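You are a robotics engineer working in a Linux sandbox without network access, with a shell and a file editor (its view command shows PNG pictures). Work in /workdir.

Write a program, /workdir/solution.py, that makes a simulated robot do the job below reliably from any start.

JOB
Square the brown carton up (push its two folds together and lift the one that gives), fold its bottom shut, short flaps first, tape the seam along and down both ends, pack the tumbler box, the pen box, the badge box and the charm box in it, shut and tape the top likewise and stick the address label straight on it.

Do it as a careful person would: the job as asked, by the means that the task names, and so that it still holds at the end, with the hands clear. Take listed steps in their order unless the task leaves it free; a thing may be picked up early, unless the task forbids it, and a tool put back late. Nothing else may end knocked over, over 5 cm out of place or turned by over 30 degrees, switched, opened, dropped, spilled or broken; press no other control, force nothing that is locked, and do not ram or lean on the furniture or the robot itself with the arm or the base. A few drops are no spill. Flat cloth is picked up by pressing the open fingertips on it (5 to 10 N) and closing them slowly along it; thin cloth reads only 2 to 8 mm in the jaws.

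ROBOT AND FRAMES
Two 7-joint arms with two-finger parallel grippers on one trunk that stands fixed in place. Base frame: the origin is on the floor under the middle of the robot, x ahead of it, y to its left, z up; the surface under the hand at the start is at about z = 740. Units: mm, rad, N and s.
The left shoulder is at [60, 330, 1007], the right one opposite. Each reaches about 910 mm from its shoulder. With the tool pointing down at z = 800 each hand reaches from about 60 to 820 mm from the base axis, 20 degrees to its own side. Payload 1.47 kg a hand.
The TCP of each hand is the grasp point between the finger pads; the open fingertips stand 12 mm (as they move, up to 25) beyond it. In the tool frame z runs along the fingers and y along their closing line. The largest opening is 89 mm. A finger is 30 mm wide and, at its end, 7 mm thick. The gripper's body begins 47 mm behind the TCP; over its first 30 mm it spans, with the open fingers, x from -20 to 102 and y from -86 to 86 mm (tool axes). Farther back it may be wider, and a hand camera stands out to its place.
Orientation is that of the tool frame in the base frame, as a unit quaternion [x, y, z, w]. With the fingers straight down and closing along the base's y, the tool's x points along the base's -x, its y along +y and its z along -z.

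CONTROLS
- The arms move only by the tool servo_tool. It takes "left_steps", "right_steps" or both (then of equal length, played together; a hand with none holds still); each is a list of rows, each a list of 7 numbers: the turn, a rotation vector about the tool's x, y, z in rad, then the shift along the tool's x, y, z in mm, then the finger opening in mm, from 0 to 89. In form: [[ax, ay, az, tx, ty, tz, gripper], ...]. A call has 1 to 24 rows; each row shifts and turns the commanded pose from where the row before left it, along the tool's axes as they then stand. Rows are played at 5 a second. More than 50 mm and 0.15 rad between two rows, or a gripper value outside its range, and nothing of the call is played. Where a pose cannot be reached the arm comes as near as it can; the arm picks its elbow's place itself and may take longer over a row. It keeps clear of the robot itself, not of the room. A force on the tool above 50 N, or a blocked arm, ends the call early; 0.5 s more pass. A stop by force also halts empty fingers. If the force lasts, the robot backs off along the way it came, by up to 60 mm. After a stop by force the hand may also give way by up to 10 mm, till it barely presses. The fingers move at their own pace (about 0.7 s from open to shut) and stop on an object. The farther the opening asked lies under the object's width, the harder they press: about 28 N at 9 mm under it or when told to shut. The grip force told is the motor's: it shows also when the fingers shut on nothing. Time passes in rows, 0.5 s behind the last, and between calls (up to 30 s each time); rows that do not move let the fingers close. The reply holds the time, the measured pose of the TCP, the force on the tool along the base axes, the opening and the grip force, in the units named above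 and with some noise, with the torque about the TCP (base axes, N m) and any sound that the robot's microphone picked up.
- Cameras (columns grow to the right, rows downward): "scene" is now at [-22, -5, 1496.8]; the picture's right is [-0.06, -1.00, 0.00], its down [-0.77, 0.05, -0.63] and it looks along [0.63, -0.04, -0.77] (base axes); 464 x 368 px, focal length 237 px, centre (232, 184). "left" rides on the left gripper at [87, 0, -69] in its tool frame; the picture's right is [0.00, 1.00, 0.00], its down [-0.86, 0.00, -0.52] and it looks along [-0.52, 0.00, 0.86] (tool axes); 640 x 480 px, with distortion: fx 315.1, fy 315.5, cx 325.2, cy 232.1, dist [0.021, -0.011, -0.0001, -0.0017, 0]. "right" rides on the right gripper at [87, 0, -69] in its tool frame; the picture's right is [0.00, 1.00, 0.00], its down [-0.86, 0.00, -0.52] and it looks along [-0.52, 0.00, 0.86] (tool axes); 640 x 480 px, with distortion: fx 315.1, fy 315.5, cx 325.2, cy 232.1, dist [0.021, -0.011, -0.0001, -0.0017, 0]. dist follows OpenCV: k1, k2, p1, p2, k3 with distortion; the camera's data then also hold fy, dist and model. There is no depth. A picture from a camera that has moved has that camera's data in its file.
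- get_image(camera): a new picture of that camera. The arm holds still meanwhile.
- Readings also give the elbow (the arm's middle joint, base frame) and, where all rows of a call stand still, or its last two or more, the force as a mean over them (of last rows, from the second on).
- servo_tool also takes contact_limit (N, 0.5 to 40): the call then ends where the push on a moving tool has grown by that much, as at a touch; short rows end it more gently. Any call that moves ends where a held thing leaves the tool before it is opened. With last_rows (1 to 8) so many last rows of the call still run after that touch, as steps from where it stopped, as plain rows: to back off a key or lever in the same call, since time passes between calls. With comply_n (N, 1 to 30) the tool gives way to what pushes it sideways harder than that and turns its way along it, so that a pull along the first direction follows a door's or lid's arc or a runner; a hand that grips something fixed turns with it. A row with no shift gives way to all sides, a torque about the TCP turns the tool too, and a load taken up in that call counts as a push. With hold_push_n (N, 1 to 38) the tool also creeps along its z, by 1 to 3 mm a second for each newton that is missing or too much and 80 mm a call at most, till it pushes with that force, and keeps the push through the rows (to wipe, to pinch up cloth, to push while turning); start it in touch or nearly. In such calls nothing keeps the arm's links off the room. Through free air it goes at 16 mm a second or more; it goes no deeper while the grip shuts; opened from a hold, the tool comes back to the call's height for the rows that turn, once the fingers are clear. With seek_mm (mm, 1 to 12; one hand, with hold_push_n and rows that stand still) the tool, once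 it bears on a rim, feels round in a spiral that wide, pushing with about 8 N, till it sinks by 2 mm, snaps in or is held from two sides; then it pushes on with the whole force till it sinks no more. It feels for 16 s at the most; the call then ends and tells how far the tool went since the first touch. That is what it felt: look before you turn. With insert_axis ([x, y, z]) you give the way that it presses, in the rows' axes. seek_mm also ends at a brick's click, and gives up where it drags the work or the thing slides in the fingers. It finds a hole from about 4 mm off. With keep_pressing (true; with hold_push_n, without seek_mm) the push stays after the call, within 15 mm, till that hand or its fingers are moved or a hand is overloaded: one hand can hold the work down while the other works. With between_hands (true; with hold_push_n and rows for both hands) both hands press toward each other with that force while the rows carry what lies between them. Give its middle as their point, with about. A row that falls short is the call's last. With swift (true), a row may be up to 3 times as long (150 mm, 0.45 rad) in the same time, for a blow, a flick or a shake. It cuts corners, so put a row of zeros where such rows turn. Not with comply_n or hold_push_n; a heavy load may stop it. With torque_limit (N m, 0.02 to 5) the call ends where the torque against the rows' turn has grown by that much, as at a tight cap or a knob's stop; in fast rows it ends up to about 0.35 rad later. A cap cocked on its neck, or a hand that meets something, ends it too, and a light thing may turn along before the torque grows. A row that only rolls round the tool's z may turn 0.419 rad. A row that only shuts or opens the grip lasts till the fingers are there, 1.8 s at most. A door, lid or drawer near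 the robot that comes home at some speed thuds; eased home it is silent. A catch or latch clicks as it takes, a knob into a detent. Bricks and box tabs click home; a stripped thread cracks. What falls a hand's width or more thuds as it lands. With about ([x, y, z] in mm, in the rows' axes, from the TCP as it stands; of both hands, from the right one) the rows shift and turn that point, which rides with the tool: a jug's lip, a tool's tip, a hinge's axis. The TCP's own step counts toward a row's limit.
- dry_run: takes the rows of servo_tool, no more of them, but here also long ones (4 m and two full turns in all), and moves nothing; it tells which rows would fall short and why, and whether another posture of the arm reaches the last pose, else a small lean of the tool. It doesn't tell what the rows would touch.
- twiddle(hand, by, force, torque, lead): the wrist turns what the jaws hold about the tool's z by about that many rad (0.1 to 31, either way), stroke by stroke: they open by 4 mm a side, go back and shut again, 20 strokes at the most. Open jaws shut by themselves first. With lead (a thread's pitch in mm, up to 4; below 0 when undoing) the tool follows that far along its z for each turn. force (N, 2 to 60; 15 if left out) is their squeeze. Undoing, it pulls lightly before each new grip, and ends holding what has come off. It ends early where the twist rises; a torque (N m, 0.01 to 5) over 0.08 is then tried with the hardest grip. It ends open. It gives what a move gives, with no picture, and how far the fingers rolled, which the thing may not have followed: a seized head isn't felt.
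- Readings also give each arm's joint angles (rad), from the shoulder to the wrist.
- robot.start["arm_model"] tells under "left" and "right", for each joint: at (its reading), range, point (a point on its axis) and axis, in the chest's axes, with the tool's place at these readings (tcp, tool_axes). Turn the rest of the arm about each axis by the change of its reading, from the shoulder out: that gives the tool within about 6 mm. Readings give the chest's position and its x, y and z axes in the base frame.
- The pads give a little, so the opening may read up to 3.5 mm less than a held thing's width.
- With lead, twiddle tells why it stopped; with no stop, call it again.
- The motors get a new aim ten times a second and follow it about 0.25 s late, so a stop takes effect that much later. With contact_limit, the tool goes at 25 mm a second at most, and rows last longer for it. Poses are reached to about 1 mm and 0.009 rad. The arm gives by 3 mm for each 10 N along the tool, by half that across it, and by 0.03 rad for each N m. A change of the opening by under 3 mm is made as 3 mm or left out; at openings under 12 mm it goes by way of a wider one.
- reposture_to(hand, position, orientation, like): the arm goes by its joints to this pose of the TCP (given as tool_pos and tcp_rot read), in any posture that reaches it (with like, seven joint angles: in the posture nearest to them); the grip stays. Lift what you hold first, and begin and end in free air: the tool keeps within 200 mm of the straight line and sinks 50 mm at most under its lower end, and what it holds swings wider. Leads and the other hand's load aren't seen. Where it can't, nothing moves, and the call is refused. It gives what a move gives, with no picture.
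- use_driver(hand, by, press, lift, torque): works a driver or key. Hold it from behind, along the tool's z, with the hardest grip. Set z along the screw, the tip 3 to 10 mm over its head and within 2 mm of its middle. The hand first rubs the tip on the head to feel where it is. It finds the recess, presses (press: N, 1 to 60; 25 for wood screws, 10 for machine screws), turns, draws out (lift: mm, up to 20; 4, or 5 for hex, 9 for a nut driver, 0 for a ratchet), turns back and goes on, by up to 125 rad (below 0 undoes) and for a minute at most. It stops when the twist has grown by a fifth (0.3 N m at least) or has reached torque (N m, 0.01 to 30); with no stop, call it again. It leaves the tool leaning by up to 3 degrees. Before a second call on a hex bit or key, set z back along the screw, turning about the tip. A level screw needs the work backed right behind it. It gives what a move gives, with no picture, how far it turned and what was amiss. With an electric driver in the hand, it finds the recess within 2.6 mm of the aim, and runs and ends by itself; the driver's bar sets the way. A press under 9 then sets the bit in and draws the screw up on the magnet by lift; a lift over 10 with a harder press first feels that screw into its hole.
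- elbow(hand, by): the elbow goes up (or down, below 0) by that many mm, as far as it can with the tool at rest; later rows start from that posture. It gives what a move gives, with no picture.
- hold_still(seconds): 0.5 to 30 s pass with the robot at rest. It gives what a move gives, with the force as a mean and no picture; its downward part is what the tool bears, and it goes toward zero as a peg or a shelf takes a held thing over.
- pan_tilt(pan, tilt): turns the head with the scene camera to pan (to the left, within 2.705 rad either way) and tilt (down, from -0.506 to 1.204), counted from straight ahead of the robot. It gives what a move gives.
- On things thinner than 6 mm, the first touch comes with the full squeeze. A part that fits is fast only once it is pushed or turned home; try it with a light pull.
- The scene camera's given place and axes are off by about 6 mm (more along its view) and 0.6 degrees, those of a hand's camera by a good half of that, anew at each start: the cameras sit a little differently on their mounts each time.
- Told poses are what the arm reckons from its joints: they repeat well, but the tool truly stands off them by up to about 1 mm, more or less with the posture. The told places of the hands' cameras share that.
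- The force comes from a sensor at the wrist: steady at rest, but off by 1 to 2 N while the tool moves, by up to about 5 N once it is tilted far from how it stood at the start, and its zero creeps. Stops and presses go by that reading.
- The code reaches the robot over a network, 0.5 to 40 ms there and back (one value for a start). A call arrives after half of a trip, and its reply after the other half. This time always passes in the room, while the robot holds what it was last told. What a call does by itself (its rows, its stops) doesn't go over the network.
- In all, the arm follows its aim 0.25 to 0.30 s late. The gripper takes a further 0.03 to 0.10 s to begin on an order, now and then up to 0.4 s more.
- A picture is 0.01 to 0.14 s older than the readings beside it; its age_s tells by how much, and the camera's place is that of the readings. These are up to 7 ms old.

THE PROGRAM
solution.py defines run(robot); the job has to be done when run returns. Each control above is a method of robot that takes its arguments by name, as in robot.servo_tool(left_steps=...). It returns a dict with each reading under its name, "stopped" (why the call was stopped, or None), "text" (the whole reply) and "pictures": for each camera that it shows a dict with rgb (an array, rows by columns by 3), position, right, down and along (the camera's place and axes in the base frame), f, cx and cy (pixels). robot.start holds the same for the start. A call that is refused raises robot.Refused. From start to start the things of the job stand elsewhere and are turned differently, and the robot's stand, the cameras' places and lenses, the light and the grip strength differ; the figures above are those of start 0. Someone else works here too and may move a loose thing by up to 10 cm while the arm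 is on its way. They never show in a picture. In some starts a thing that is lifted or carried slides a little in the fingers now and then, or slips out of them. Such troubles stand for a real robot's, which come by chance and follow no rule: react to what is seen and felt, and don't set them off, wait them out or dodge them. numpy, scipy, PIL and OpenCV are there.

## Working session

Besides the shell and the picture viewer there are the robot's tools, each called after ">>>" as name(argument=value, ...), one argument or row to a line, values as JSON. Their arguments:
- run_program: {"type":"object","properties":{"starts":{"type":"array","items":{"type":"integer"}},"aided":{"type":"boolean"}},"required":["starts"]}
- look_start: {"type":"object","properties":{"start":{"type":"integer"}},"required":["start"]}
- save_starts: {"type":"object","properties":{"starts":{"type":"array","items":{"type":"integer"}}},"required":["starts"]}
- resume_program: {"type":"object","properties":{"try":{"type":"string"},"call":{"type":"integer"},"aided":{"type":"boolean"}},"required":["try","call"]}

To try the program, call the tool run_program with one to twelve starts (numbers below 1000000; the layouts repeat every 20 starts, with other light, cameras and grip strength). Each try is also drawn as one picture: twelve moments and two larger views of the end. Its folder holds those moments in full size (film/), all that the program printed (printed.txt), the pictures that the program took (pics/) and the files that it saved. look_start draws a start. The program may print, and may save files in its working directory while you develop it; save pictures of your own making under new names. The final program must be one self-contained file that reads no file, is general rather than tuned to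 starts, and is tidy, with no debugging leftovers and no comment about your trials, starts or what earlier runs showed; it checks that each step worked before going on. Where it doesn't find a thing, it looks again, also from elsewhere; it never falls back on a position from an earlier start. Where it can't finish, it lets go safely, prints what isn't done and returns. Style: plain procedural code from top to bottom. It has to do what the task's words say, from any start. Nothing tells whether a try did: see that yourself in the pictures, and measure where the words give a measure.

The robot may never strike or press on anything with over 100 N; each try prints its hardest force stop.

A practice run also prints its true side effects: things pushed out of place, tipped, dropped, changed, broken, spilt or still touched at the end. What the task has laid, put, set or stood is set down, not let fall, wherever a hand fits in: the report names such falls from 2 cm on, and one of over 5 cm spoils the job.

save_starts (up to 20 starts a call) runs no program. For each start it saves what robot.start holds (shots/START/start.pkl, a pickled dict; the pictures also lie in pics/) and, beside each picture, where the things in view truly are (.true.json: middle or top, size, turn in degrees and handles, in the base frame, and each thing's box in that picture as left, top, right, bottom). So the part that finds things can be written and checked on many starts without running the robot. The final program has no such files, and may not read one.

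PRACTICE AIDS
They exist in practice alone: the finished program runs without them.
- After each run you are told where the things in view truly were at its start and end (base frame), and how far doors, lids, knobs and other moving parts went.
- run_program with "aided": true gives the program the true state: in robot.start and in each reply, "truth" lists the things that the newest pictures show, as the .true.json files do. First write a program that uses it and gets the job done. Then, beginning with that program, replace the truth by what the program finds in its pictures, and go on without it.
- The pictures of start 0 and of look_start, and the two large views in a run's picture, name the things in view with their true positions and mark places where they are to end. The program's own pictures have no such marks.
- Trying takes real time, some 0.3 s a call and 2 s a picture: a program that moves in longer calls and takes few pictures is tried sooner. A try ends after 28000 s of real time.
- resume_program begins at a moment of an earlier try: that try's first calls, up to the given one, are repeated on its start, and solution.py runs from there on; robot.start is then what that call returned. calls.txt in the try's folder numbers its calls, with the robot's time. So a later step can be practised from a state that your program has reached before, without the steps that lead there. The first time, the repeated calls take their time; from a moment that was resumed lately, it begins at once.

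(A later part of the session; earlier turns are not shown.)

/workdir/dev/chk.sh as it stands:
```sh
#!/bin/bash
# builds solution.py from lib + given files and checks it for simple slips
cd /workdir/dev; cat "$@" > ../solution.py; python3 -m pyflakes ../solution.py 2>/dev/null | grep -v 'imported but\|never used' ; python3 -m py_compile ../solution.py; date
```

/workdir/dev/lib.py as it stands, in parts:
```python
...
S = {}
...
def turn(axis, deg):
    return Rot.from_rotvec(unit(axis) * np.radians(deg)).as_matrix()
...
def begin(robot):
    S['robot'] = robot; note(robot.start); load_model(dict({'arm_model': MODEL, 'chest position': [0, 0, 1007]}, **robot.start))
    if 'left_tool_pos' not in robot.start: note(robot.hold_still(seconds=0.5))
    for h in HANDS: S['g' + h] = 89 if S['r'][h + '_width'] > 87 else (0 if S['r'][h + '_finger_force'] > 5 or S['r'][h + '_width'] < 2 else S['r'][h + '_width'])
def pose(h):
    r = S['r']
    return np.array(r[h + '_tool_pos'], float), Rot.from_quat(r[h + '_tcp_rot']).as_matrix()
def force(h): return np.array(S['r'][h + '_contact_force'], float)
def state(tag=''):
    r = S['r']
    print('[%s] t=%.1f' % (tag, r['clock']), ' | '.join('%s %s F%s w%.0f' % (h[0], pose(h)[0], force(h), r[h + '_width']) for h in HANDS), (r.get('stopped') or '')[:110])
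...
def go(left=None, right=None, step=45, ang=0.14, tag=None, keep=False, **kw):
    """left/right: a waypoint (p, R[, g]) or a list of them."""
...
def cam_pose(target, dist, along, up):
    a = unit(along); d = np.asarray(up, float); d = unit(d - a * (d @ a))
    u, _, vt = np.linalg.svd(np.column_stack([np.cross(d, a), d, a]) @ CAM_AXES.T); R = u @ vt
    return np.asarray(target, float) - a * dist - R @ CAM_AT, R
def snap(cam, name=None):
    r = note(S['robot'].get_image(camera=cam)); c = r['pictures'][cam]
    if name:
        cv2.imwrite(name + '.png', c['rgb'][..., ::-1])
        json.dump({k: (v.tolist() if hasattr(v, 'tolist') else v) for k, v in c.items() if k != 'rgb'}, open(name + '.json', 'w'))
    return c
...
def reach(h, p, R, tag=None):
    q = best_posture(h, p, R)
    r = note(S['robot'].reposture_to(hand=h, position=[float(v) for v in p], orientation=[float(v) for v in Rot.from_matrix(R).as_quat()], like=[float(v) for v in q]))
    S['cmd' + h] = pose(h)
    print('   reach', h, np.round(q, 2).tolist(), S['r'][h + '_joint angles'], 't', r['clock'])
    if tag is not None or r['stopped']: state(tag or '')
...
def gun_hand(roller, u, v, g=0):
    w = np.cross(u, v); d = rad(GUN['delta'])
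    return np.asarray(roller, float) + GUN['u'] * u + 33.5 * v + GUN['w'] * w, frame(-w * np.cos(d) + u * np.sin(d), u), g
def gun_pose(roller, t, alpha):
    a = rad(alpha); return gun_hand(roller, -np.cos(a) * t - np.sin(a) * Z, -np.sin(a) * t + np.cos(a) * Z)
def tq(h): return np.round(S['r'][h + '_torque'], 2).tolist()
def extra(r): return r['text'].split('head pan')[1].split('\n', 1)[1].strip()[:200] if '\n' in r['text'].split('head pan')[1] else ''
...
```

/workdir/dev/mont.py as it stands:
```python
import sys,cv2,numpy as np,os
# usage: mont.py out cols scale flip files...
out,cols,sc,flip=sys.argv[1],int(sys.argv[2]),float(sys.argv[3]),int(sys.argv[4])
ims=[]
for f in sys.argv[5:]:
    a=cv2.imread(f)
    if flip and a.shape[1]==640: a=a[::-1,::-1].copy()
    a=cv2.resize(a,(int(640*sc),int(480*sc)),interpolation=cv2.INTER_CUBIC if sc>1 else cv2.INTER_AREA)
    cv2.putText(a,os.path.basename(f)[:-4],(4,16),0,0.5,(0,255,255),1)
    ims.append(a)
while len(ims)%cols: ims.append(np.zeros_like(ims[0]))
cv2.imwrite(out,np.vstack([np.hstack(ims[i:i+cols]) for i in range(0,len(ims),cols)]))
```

View /workdir/runs/020_start0/film.png

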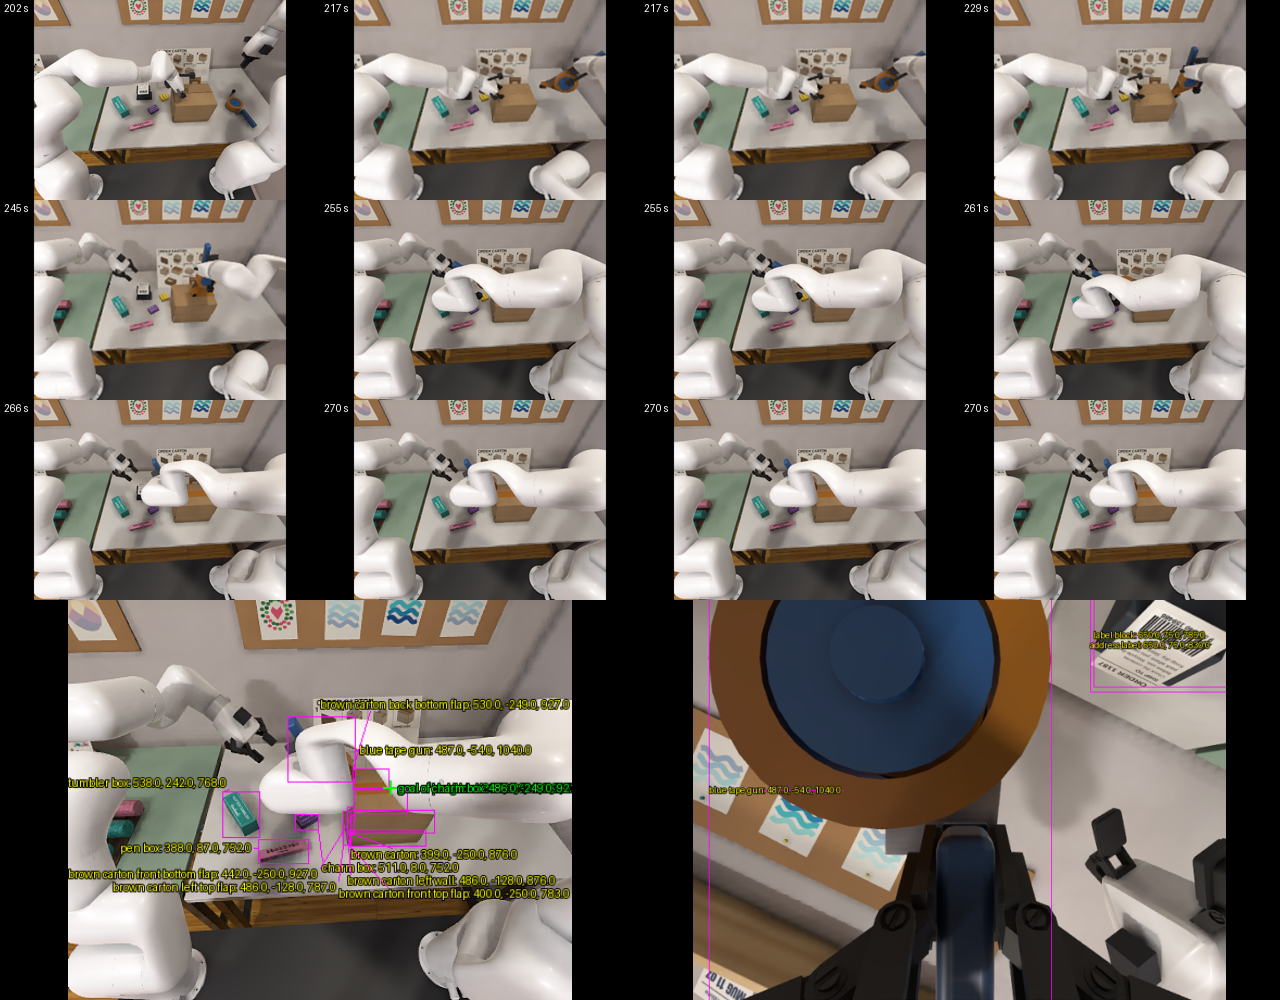

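```bash
cd /workdir; python3 dev/mont.py tmp/a.png 3 0.8 1 runs/019_start0/l2.png runs/019_start0/l3.png runs/019_start0/l4.png runs/020_start0/l0.png runs/020_start0/l2.png runs/020_start0/l3.png runs/020_start0/l4.png runs/020_start0/l5.png runs/020_start0/l6.png; ls tmp pics | head -80; cat runs/019_start0/calls.txt | tail -40 | cut -c1-200
```

```text
pics:

tmp:
a.png
all_scene.png
b.png
c.png
116 196.0 s servo_tool
117 197.5 s servo_tool
118 198.7 s servo_tool
119 199.8 s servo_tool
120 200.8 s servo_tool
121 201.6 s servo_tool
122 202.3 s servo_tool
123 203.1 s servo_tool
124 205.0 s servo_tool
125 205.0 s get_image
126 207.2 s reposture_to
127 208.5 s servo_tool
128 210.0 s servo_tool
129 211.3 s servo_tool
130 211.3 s get_image
131 216.7 s servo_tool
132 218.8 s servo_tool
133 218.8 s get_image
134 218.8 s get_image
135 218.9 s get_image
136 220.8 s servo_tool
137 221.8 s hold_still
138 221.9 s get_image
139 221.9 s get_image
140 222.7 s servo_tool
141 223.6 s servo_tool
142 224.3 s servo_tool
143 225.1 s servo_tool
144 225.8 s servo_tool
145 226.8 s servo_tool
146 227.9 s servo_tool
147 229.1 s servo_tool
148 229.1 s get_image
149 230.1 s servo_tool
150 231.1 s servo_tool
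151 232.0 s servo_tool
152 233.2 s servo_tool
153 234.5 s servo_tool
154 234.6 s get_image
155 234.6 s get_image
```

View /workdir/tmp/a.png

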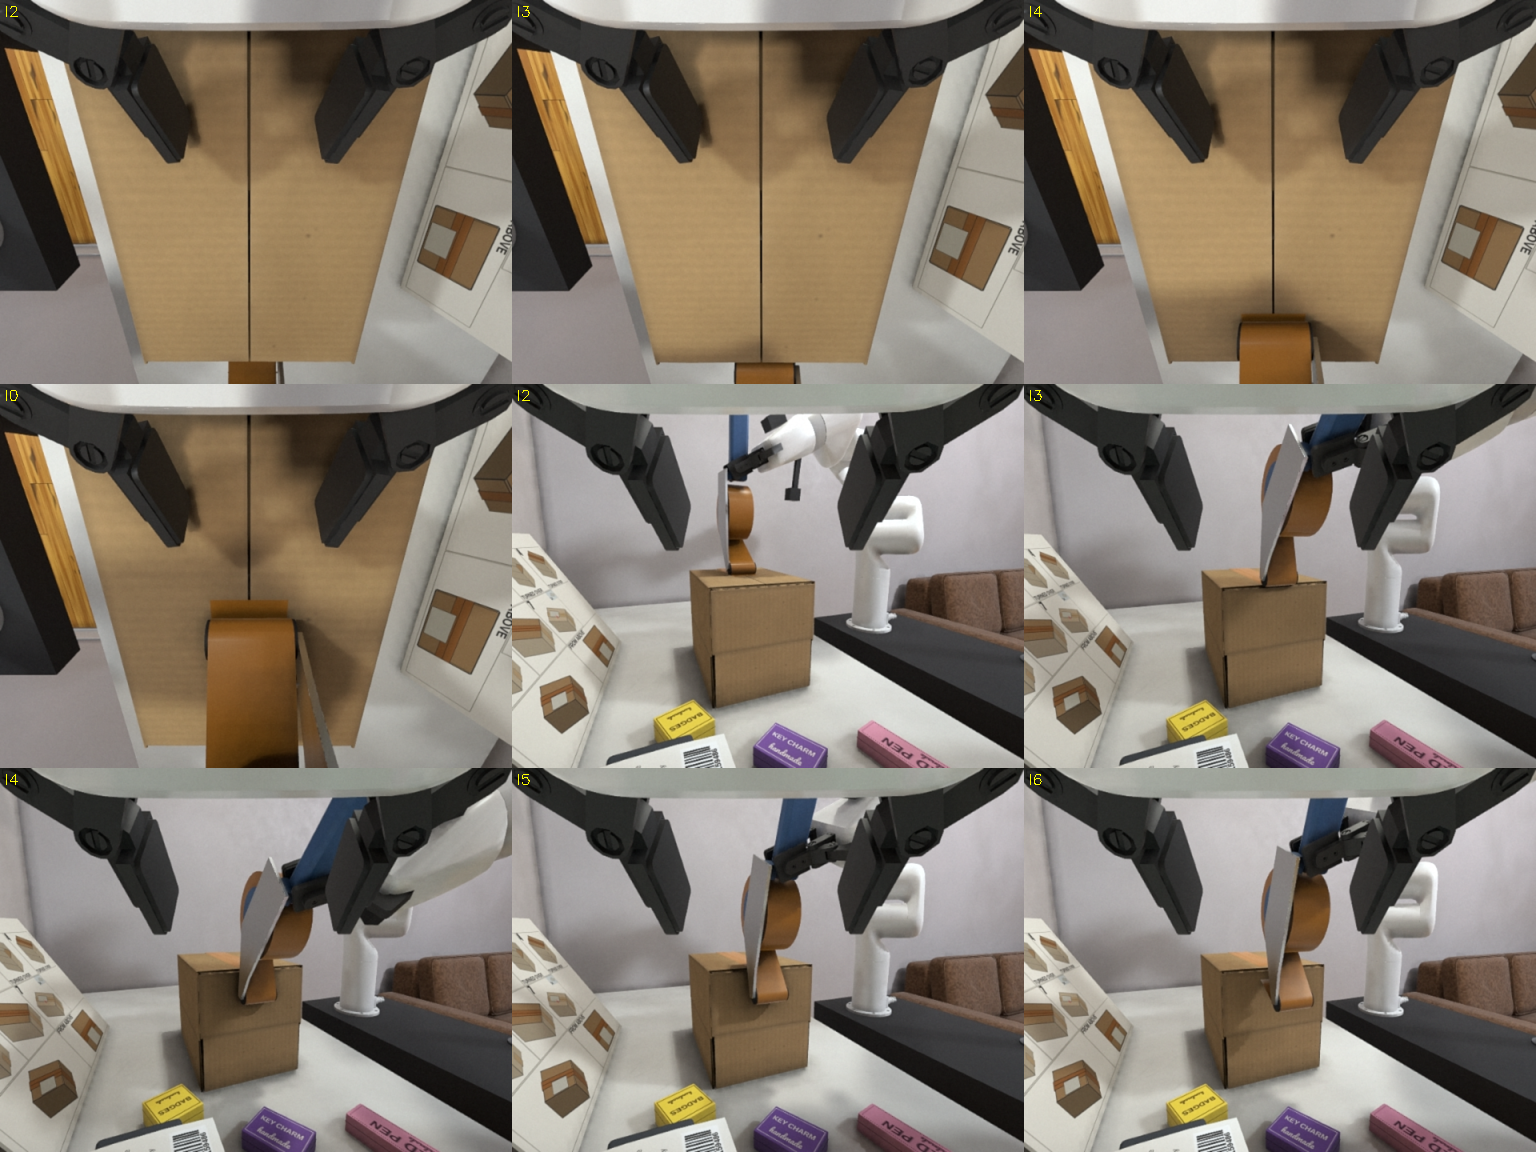

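```bash
cd /workdir; python3 - <<'E'
import cv2,numpy as np
ims=[]
for f,(x0,y0) in (('runs/020_start0/l2.png',(200,130)),('runs/020_start0/l3.png',(200,130)),('runs/020_start0/l4.png',(200,160)),('runs/020_start0/l6.png',(200,160))):
    a=cv2.imread(f)[::-1,::-1]
    ims.append(cv2.resize(a[y0:y0+180,x0:x0+220],None,fx=3.4,fy=3.4,interpolation=cv2.INTER_CUBIC))
cv2.imwrite('tmp/a.png',np.vstack([np.hstack(ims[:2]),np.hstack(ims[2:])]))
E
ls runs/00*/ | head -80
```

```text
runs/002_start1/:
pics

runs/003_start0/:
calls.txt
film
film.png
pics
poster0.png
printed.txt
solution.py

runs/004_start0/:
calls.txt
film
film.png
gun0.png
label0.png
label1.png
pics
poster0.png
poster1.png
poster2.png
poster3.png
poster4.png
printed.txt
solution.py

runs/005_start0/:
c0.png
c1.png
calls.txt
film
film.png
g0.png
g1.png
g2.png
g3.png
g4.png
g5.png
g5b.png
g6.png
g7.png
g7b.png
pics
printed.txt
solution.py

runs/006_start0/:
calls.txt
film
film.png
l0.json
l0.png
pics
printed.txt
solution.py

runs/007_start0/:
calls.txt
film
film.png
l0.json
l0.png
l3.json
l3.png
pics
printed.txt
r0.json
r0.png
r1.json
r1.png
r2.json
r2.png
r3.json
r3.png
s3.json
s3.png
solution.py
```

View /workdir/tmp/a.png

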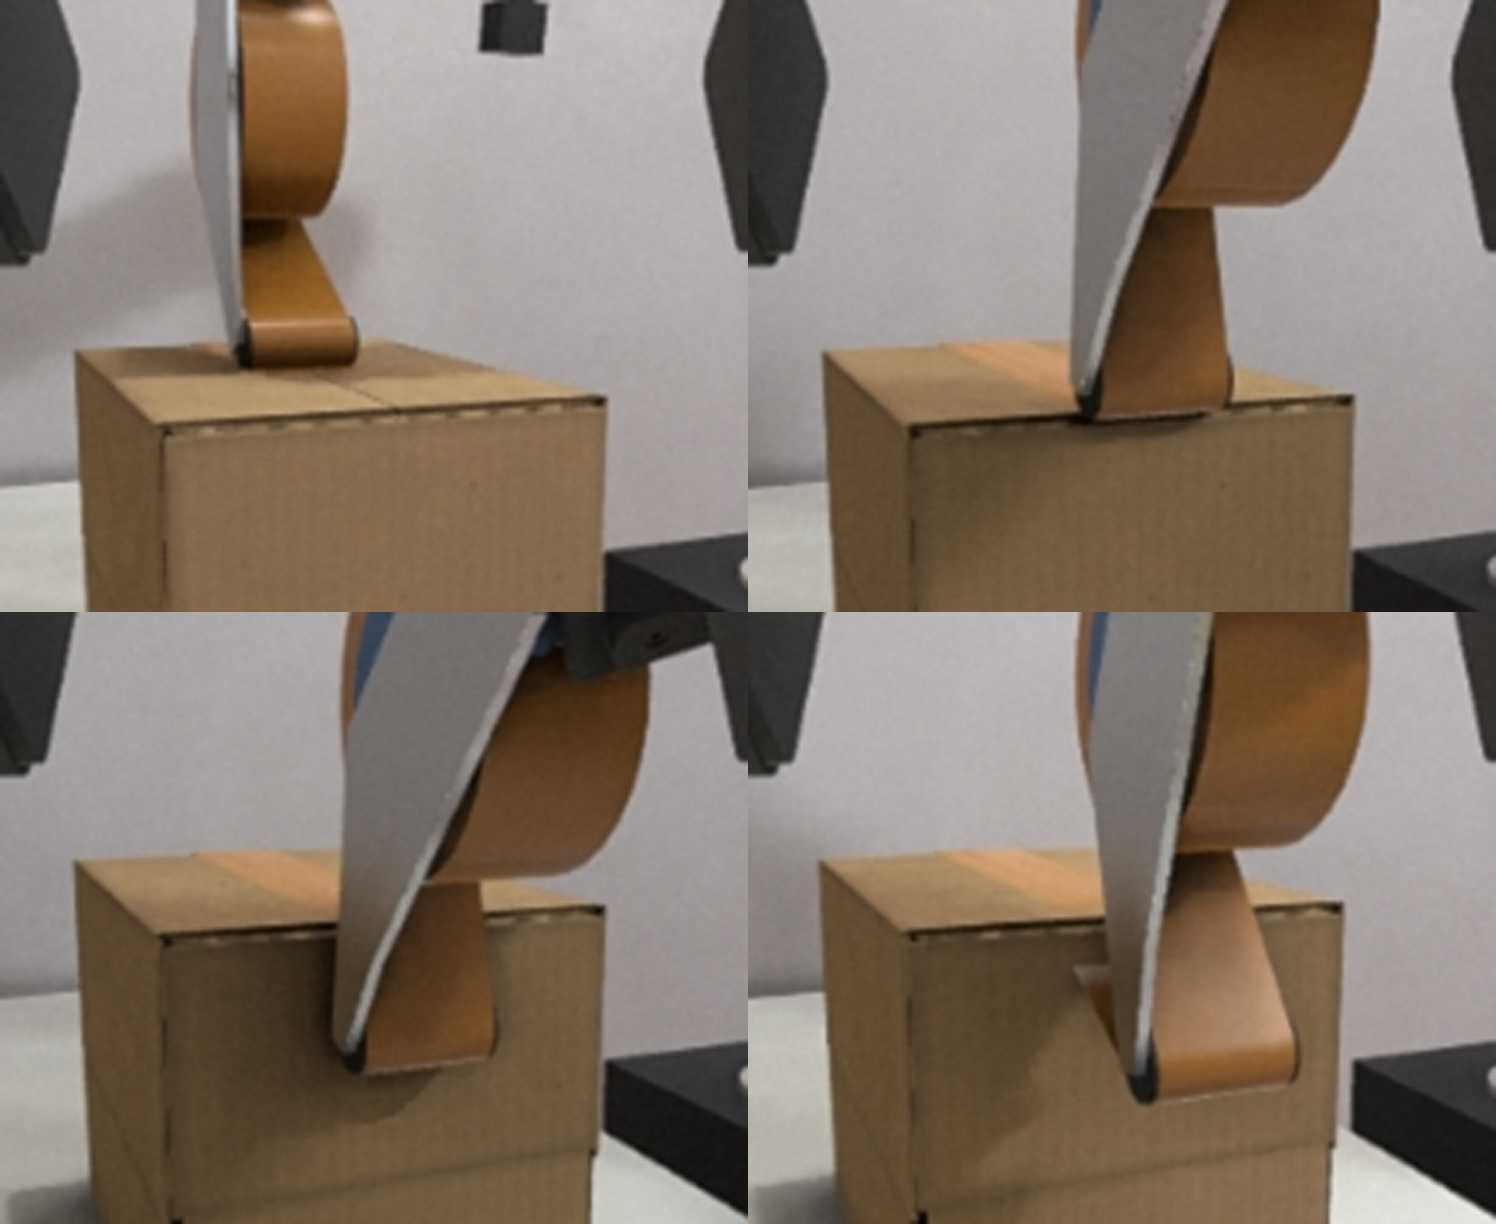

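```bash
cd /workdir; python3 dev/mont.py tmp/a.png 2 1.2 1 runs/004_start0/poster1.png runs/004_start0/poster2.png runs/004_start0/poster3.png runs/004_start0/poster4.png; python3 dev/mont.py tmp/b.png 3 0.8 0 runs/005_start0/g0.png runs/005_start0/g1.png runs/005_start0/g2.png runs/005_start0/g3.png runs/005_start0/g4.png runs/005_start0/g5.png runs/005_start0/g6.png runs/005_start0/g7.png runs/004_start0/label0.png; cat shots/0/pics/*scene.true.json | head -c 5000
```

```text
{"time_s": 0.0, "things": [{"name": "brown carton", "centre": [440.0, -160.0, 742.0], "size": [240.0, 101.0, 4.0], "yaw": -90.0, "tilt": 0, "foot_top_z": [740.0, 743.0]}, {"name": "tumbler box", "centre": [538.0, 242.0, 768.0], "size": [160.0, 56.0, 56.0], "yaw": -148.0, "tilt": 0, "foot_top_z": [740.0, 796.0], "box": [142, 176, 176, 218]}, {"name": "brown carton inside", "top": [395.0, -160.0, 828.0], "size": [228.0, 158.0], "yaw": -90.0}, {"name": "pen box", "centre": [388.0, 87.0, 752.0], "size": [155.0, 32.0, 24.0], "yaw": -77.0, "tilt": 0, "foot_top_z": [740.0, 764.0], "box": [175, 220, 221, 242]}, {"name": "badge box", "centre": [618.0, -77.0, 755.0], "size": [56.0, 56.0, 30.0], "yaw": 21.0, "tilt": 0, "foot_top_z": [740.0, 770.0], "box": [230, 171, 248, 188]}, {"name": "charm box", "centre": [511.0, 8.0, 752.0], "size": [70.0, 48.0, 24.0], "yaw": 122.0, "tilt": 0, "foot_top_z": [740.0, 764.0], "box": [209, 192, 230, 211]}, {"name": "address label", "centre": [650.0, 75.0, 830.0], "size": [76.0, 114.0, 0.0], "yaw": -90.0, "tilt": 0, "foot_top_z": [829.0, 831.0], "box": [191, 153, 211, 174]}, {"name": "brown carton back bottom flap", "centre": [346.0, -330.0, 752.0], "handles": [[311.0, -369.0, 752.0]], "moves": "turns", "axis": [0.0, -1.0, 0.0], "pivot": [389.0, -330.0, 752.0], "now": 0.0,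 "shut_open": [90.0, 0.0], "box": [282, 223, 354, 249]}, {"name": "brown carton back wall", "centre": [440.0, -330.0, 752.0], "moves": "turns", "axis": [-1.0, 0.0, 0.0], "pivot": [440.0, -450.0, 750.0], "now": 178.0, "shut_open": [90.0, 0.0], "box": [276, 200, 346, 226]}, {"name": "brown carton front bottom flap", "centre": [346.0, -160.0, 742.0], "handles": [[311.0, -121.0, 742.0]], "moves": "turns", "axis": [0.0, 1.0, 0.0], "pivot": [389.0, -160.0, 742.0], "now": 0.0, "shut_open": [90.0, 0.0], "box": [235, 227, 305, 253]}, {"name": "brown carton left bottom flap", "centre": [350.0, -125.0, 749.0], "handles": [[315.0, -152.0, 750.0]], "moves": "turns", "axis": [0.0, -1.0, 0.03], "pivot": [393.0, -125.0, 749.0], "now": 0.0, "shut_open": [90.0, 0.0], "box": [235, 225, 285, 251]}, {"name": "brown carton left wall", "centre": [440.0, -125.0, 749.0], "moves": "turns", "axis": [-1.0, 0.0, 0.0], "pivot": [440.0, -210.0, 750.0], "now": 2.0, "shut_open": [90.0, 0.0], "box": [232, 204, 280, 229]}, {"name": "brown carton back top flap", "centre": [534.0, -330.0, 752.0], "handles": [[569.0, -330.0, 752.0]], "moves": "turns", "axis": [0.0, 1.0, 0.0], "pivot": [491.0, -330.0, 752.0], "now": 0.0, "shut_open": [90.0, 0.0], "box": [273, 183, 336, 203]}, {"name": "brown carton front top flap", "centre": [534.0, -160.0, 742.0], "handles": [[569.0, -160.0, 742.0]], "moves": "turns", "axis": [0.0, -1.0, 0.0], "pivot": [491.0, -160.0, 742.0], "now": 0.0, "shut_open": [90.0, 0.0]}, {"name": "brown carton left top flap", "centre": [530.0, -125.0, 749.0], "handles": [[565.0, -125.0, 749.0]], "moves": "turns", "axis": [0.0, 1.0, -0.03], "pivot": [487.0, -125.0, 749.0], "now": 0.0, "shut_open": [90.0, 0.0], "box": [232, 187, 275, 207]}, {"name": "label block", "centre": [650.0, 75.0, 785.0], "size":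 [120.0, 80.0, 90.0], "yaw": -90.0, "tilt": 0, "foot_top_z": [740.0, 830.0], "box": [189, 157, 217, 185]}]}
```

View /workdir/tmp/a.png

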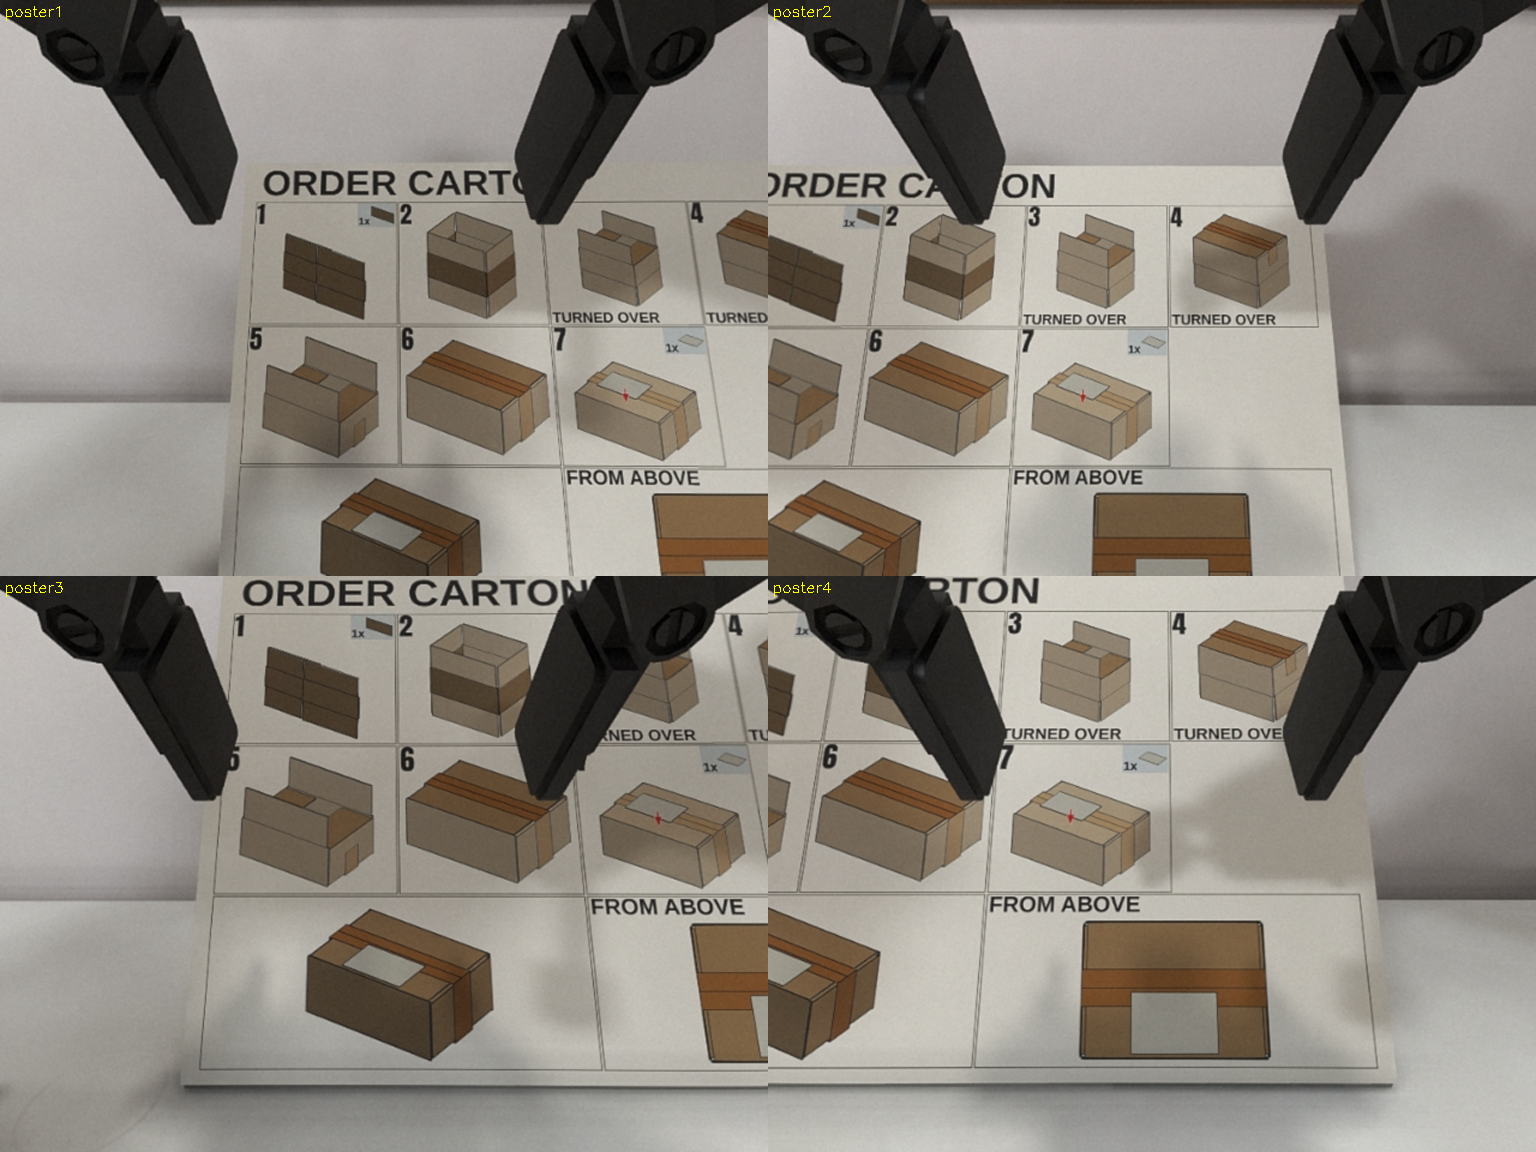

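View /workdir/tmp/b.png

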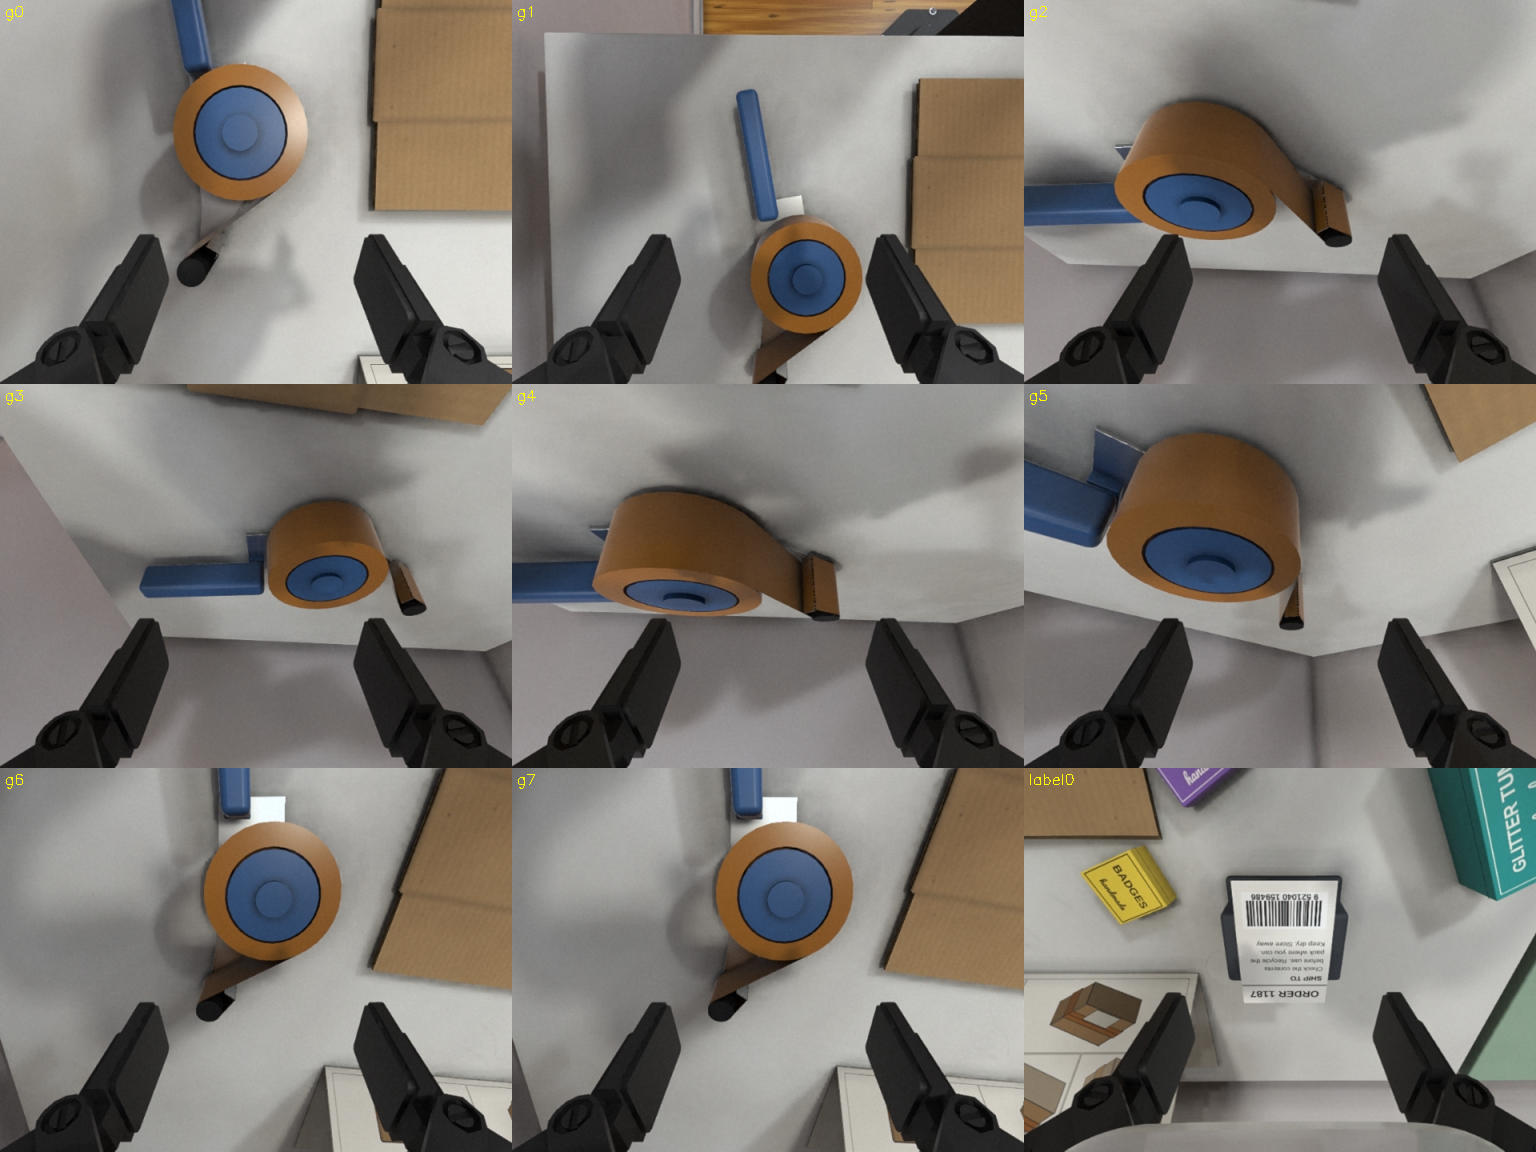

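```bash
cd /workdir; cut -c1-420 runs/019_start0/printed.txt; tail -3 runs/020_start0/calls.txt
```

```text
[begin] t=203.1 l [ 487.1 -169.2  952.8] F[ 0.1 -1.6  9.4] w78 | r [ 519.  -485.  1114.8] F[-0.2 -0.3 -0.3] w0 
[lean] t=205.0 l [ 487.6 -160.8  948.8] F[ 0.2 -1.7 15.7] w78 | r [ 518.8 -485.  1114.8] F[-0.3 -0.1 -0.3] w0 
   T  [399.0, -241.0, 876.0] -90.0 90  kbf=90.3 ktf=1.6 kw=90.1 fbf=90.3 ftf=0.9 lbf=90 ltf=-0 lw=89.9 rbf=90
   reach right [0.69, -0.61, -1.47, 2.46, -0.35, 0.47, -0.74] [0.686, -0.595, -1.473, 2.457, -0.333, 0.471, -0.752] t 207.2
[down] t=210.0 l [ 488.  -160.7  948.8] F[ 0.  -2.2 15.4] w78 | r [ 432.5 -615.6  772.6] F[-0.6 -0.3 -0.2] w50 
[grip] t=211.3 l [ 488.  -160.7  948.8] F[-0.7 -1.2 15.9] w78 | r [ 432.1 -615.7  772.9] F[ 0.1 -0.4 -0.4] w22 
22.1 27.9
[turned] t=218.8 l [ 487.8 -160.6  948.9] F[ 0.3 -1.9 15.5] w78 | r [ 485.7 -489.6 1177.3] F[-0.9 -0.6 -4.5] w22 
   J [0.239, 0.401, 0.546, 1.902, 1.218, 0.529, -1.881] [0.717, -1.145, -0.841, 2.44, -1.169, 0.661, -2.805]
{'name': 'blue tape gun', 'centre': [489.0, -513.0, 1135.0], 'size': [307.0, 125.0, 58.0], 'yaw': -89.0, 'tilt': 90, 'foot_top_z': [974.0, 1296.0], 'handles': [[489.0, -483.0, 1225.0]], 'at': 218.8} [0.14, -0.1, 0.09]
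[near] t=220.8 l [ 487.8 -160.6  948.9] F[ 0.1 -1.9 15.6] w78 | r [ 483.8 -409.8 1072.5] F[-0.7 -0.7 -4.5] w22 
   J [0.239, 0.401, 0.546, 1.902, 1.218, 0.529, -1.881] [0.632, -1.012, -0.904, 2.7, -1.574, 0.407, -2.33]
[still] t=221.8 l [ 487.8 -160.6  948.9] F[ 0.1 -1.9 15.7] w78 | r [ 484.1 -410.1 1072.7] F[-0.9 -0.7 -4.3] w22 
[0.16, -0.07, 0.1]
{'name': 'blue tape gun', 'centre': [488.0, -432.0, 1030.0], 'size': [307.0, 125.0, 58.0], 'yaw': -86.0, 'tilt': 90, 'foot_top_z': [870.0, 1189.0], 'handles': [[488.0, -405.0, 1121.0]], 'at': 221.8}
[in -145] t=222.7 l [ 487.8 -160.6  948.8] F[ 0.3 -2.2 15.4] w78 | r [ 484.9 -400.6 1072.4] F[-0.9 -0.7 -4.2] w22 
[0.18, -0.07, 0.1] 
[in -140] t=223.6 l [ 487.8 -160.6  948.9] F[ 0.2 -2.  15.7] w78 | r [ 484.5 -395.  1073. ] F[-0.8 -0.7 -4.4] w22 
[0.16, -0.09, 0.08] 
[in -136] t=224.3 l [ 487.8 -160.6  948.8] F[ 0.3 -1.8 15.7] w78 | r [ 484.5 -391.4 1072.6] F[-0.7 -0.7 -4.4] w22 
[0.17, -0.08, 0.11] 
[in -132] t=225.1 l [ 487.8 -160.6  948.8] F[ 0.1 -1.9 15.6] w78 | r [ 485.  -387.6 1072.6] F[-0.8 -1.6 -4.2] w22 
[-0.01, -0.08, 0.09] 
[in -128] t=225.8 l [ 487.8 -160.6  948.8] F[ 0.2 -1.9 15.6] w78 | r [ 484.4 -384.6 1073. ] F[-0.9 -4.4 -4.1] w22 
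[-0.49, -0.08, 0.04] 
[up -35] t=226.8 l [ 487.8 -160.5  948.8] F[ 0.1 -1.6 15.8] w78 | r [ 484.6 -385.  1082.5] F[-1.  -3.7 -4.6] w22 
[-0.41, -0.05, 0.03] 
   T  [399.0, -241.0, 877.0] -90.0 90  kbf=90.3 kw=90 fbf=90.3 ftf=0.9 lbf=90 ltf=-0 lw=90 rbf=90 rtf=-0
[up -20] t=227.9 l [ 487.8 -160.3  948.9] F[-0.2 -1.2 15.8] w78 | r [ 484.2 -384.5 1096.6] F[-0.8 -4.1 -4.4] w22 
[-0.51, -0.09, 0.0] 
   T  [399.0, -241.0, 877.0] -90.0 90  kbf=90.3 kw=90 fbf=90.3 ftf=0.9 lbf=90 ltf=-0 lw=90 rbf=90 rtf=-0
[up -5] t=229.1 l [ 487.9 -160.1  948.8] F[-0.5 -0.5 16.2] w78 | r [ 484.5 -384.  1111.8] F[-1.1 -4.3 -4.6] w22 
[-0.5, -0.02, 0.04] 
   T  [399.0, -240.0, 877.0] -90.0 90  kbf=90.3 kw=90 fbf=90.3 ftf=0.9 lbf=90 ltf=-0 lw=90 rbf=90 rtf=-0
[over -126] t=230.1 l [ 487.9 -160.6  948.7] F[ 0.4 -1.9 15.7] w78 | r [ 484.8 -381.7 1121.7] F[-0.9 -3.3 -2.1] w22 
[-0.29, -0.02, 0.13] heard: rip
   T  [399.0, -241.0, 876.0] -90.0 90  kbf=90.3 kw=90 fbf=90.3 ftf=0.9 lbf=90 ltf=-0 lw=90 rbf=90 rtf=-0
[over -120] t=231.1 l [ 487.9 -160.5  948.7] F[ 0.6 -2.1 15.6] w78 | r [ 484.8 -376.5 1124.7] F[-1.4 -4.1 -1.5] w22 
[-0.42, 0.06, 0.15] 
   T  [399.0, -241.0, 876.0] -90.0 90  kbf=90.3 kw=90 fbf=90.3 ftf=0.9 lbf=90 ltf=-0 lw=90 rbf=90 rtf=-0
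[over -110] t=232.0 l [ 487.9 -160.5  948.7] F[ 0.2 -1.6 16. ] w78 | r [ 484.9 -368.2 1126.5] F[-0.6 -7.9  0.8] w22 
[-1.16, -0.05, 0.15] 
   T  [399.0, -241.0, 876.0] -90.0 90  kbf=90.3 kw=90.1 fbf=90.3 ftf=0.9 lbf=90 ltf=-0 lw=89.9 rbf=90 rtf=-0
[over -95] t=233.2 l [ 487.8 -160.5  948.7] F[ 0.5 -2.1 15.8] w78 | r [ 484.3 -349.9 1129.6] F[-0.8 -2.1  6.2] w22 
[0.06, 0.06, 0.13] heard: rip
   T  [399.0, -241.0, 876.0] -90.0 90  kbf=90.3 kw=90.1 fbf=90.3 ftf=0.9 lbf=90 ltf=-0 lw=89.9 rbf=90 rtf=-0
[over -75] t=234.5 l [ 487.8 -160.5  948.7] F[ 0.4 -2.  15.8] w78 | r [ 484.6 -329.4 1129.6] F[-1.4 -1.6  4.7] w22 
[0.08, 0.1, 0.09] heard: rip
   T  [399.0, -241.0, 876.0] -90.0 90  kbf=90.3 kw=90.1 fbf=90.3 ftf=0.9 lbf=90 ltf=-0 lw=89.9 rbf=90 rtf=-0
['brown carton', 'tumbler box', 'inside', 'pen box', 'badge box', 'charm box', 'address label', 'left bottom flap', 'back bottom flap', 'front bottom flap', 'left wall', 'back wall', 'right bottom flap', 'left top flap', 'back top flap', 'front top flap', 'blue tape gun', 'right top flap']
185 269.6 s servo_tool
186 269.6 s get_image
187 269.7 s get_image
```

```bash
cd /workdir/dev; cat > e17.py <<'E'
def run(robot):
    begin(robot); state('begin')
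    c = np.array([485.7, -241, 928.5]); t = Y
    S['cmdright'] = gun_pose(c - 128 * t - 45 * Z, t, 84)[:2]; S['gright'] = 0; S['gleft'] = 76
    def roll(s, dz, a, step=8):
        r = go(right=gun_pose(c + s * t + dz * Z, t, a), keep=True, step=step, ang=0.06)
        print('s %d dz %d a %d' % (s, dz, a), force('right'), force('left'), tq('right'), extra(r)); return 'rip' in r['text']
    n = 0
    for s in (-125, -122, -119): n += roll(s, -45, 84)
    for dz in (-35, -25, -15, -8, -25, -40, -55, -65): n += roll(-120, dz, 84, 5)
    if not n:
        for a in (100, 115):
            roll(-130, -55, a)
            for dz in (-55, -40, -25, -10): n += roll(-121, dz, a, 5)
            if n: break
    roll(-170, -20, 84); roll(-170, 60, 84, 20); roll(-60, 60, 84, 20); snap('left', 'l0')
    for dz in (20, 12, 9, 6): roll(-60, dz, 84, 5)
    for s in (-40, -20): roll(s, 6, 84)
    roll(-20, 40, 84); snap('left', 'l1'); roll(-60, 140, 84, 20); snap('left', 'l2')
    u = turn(Z, 10) @ X; v = np.cross(Z, u); roller = np.array([474, -591, 771.5]) + 141.5 * u - 50.5 * v
    G = lambda dz, g: gun_hand(roller + dz * Z, u, v, g)
    r = go(right=[gun_pose(c - 240 * t + 60 * Z, t, 82), G(200, 0), G(40, 0)], step=30, tag='back'); print(extra(r))
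    go(right=G(1, 0), step=8, tag='down'); go(right=G(1, 50), tag='open'); go(right=G(130, 89), tag='up')
    reach('right', *cam_pose(c - 123 * t - 30 * Z, 230, [0.3, 1, -0.55], Z)); snap('right', 'r0')
    p, R = pose('left'); go(left=(p + [0, 0, 12], R), step=10); go(left=(p + [0, 60, 60], R)); snap('left', 'l3'); snap('right', 'r1'); snap('scene', 's1')
E
./chk.sh lib.py e17.py
```

```text
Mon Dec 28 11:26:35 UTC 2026
```

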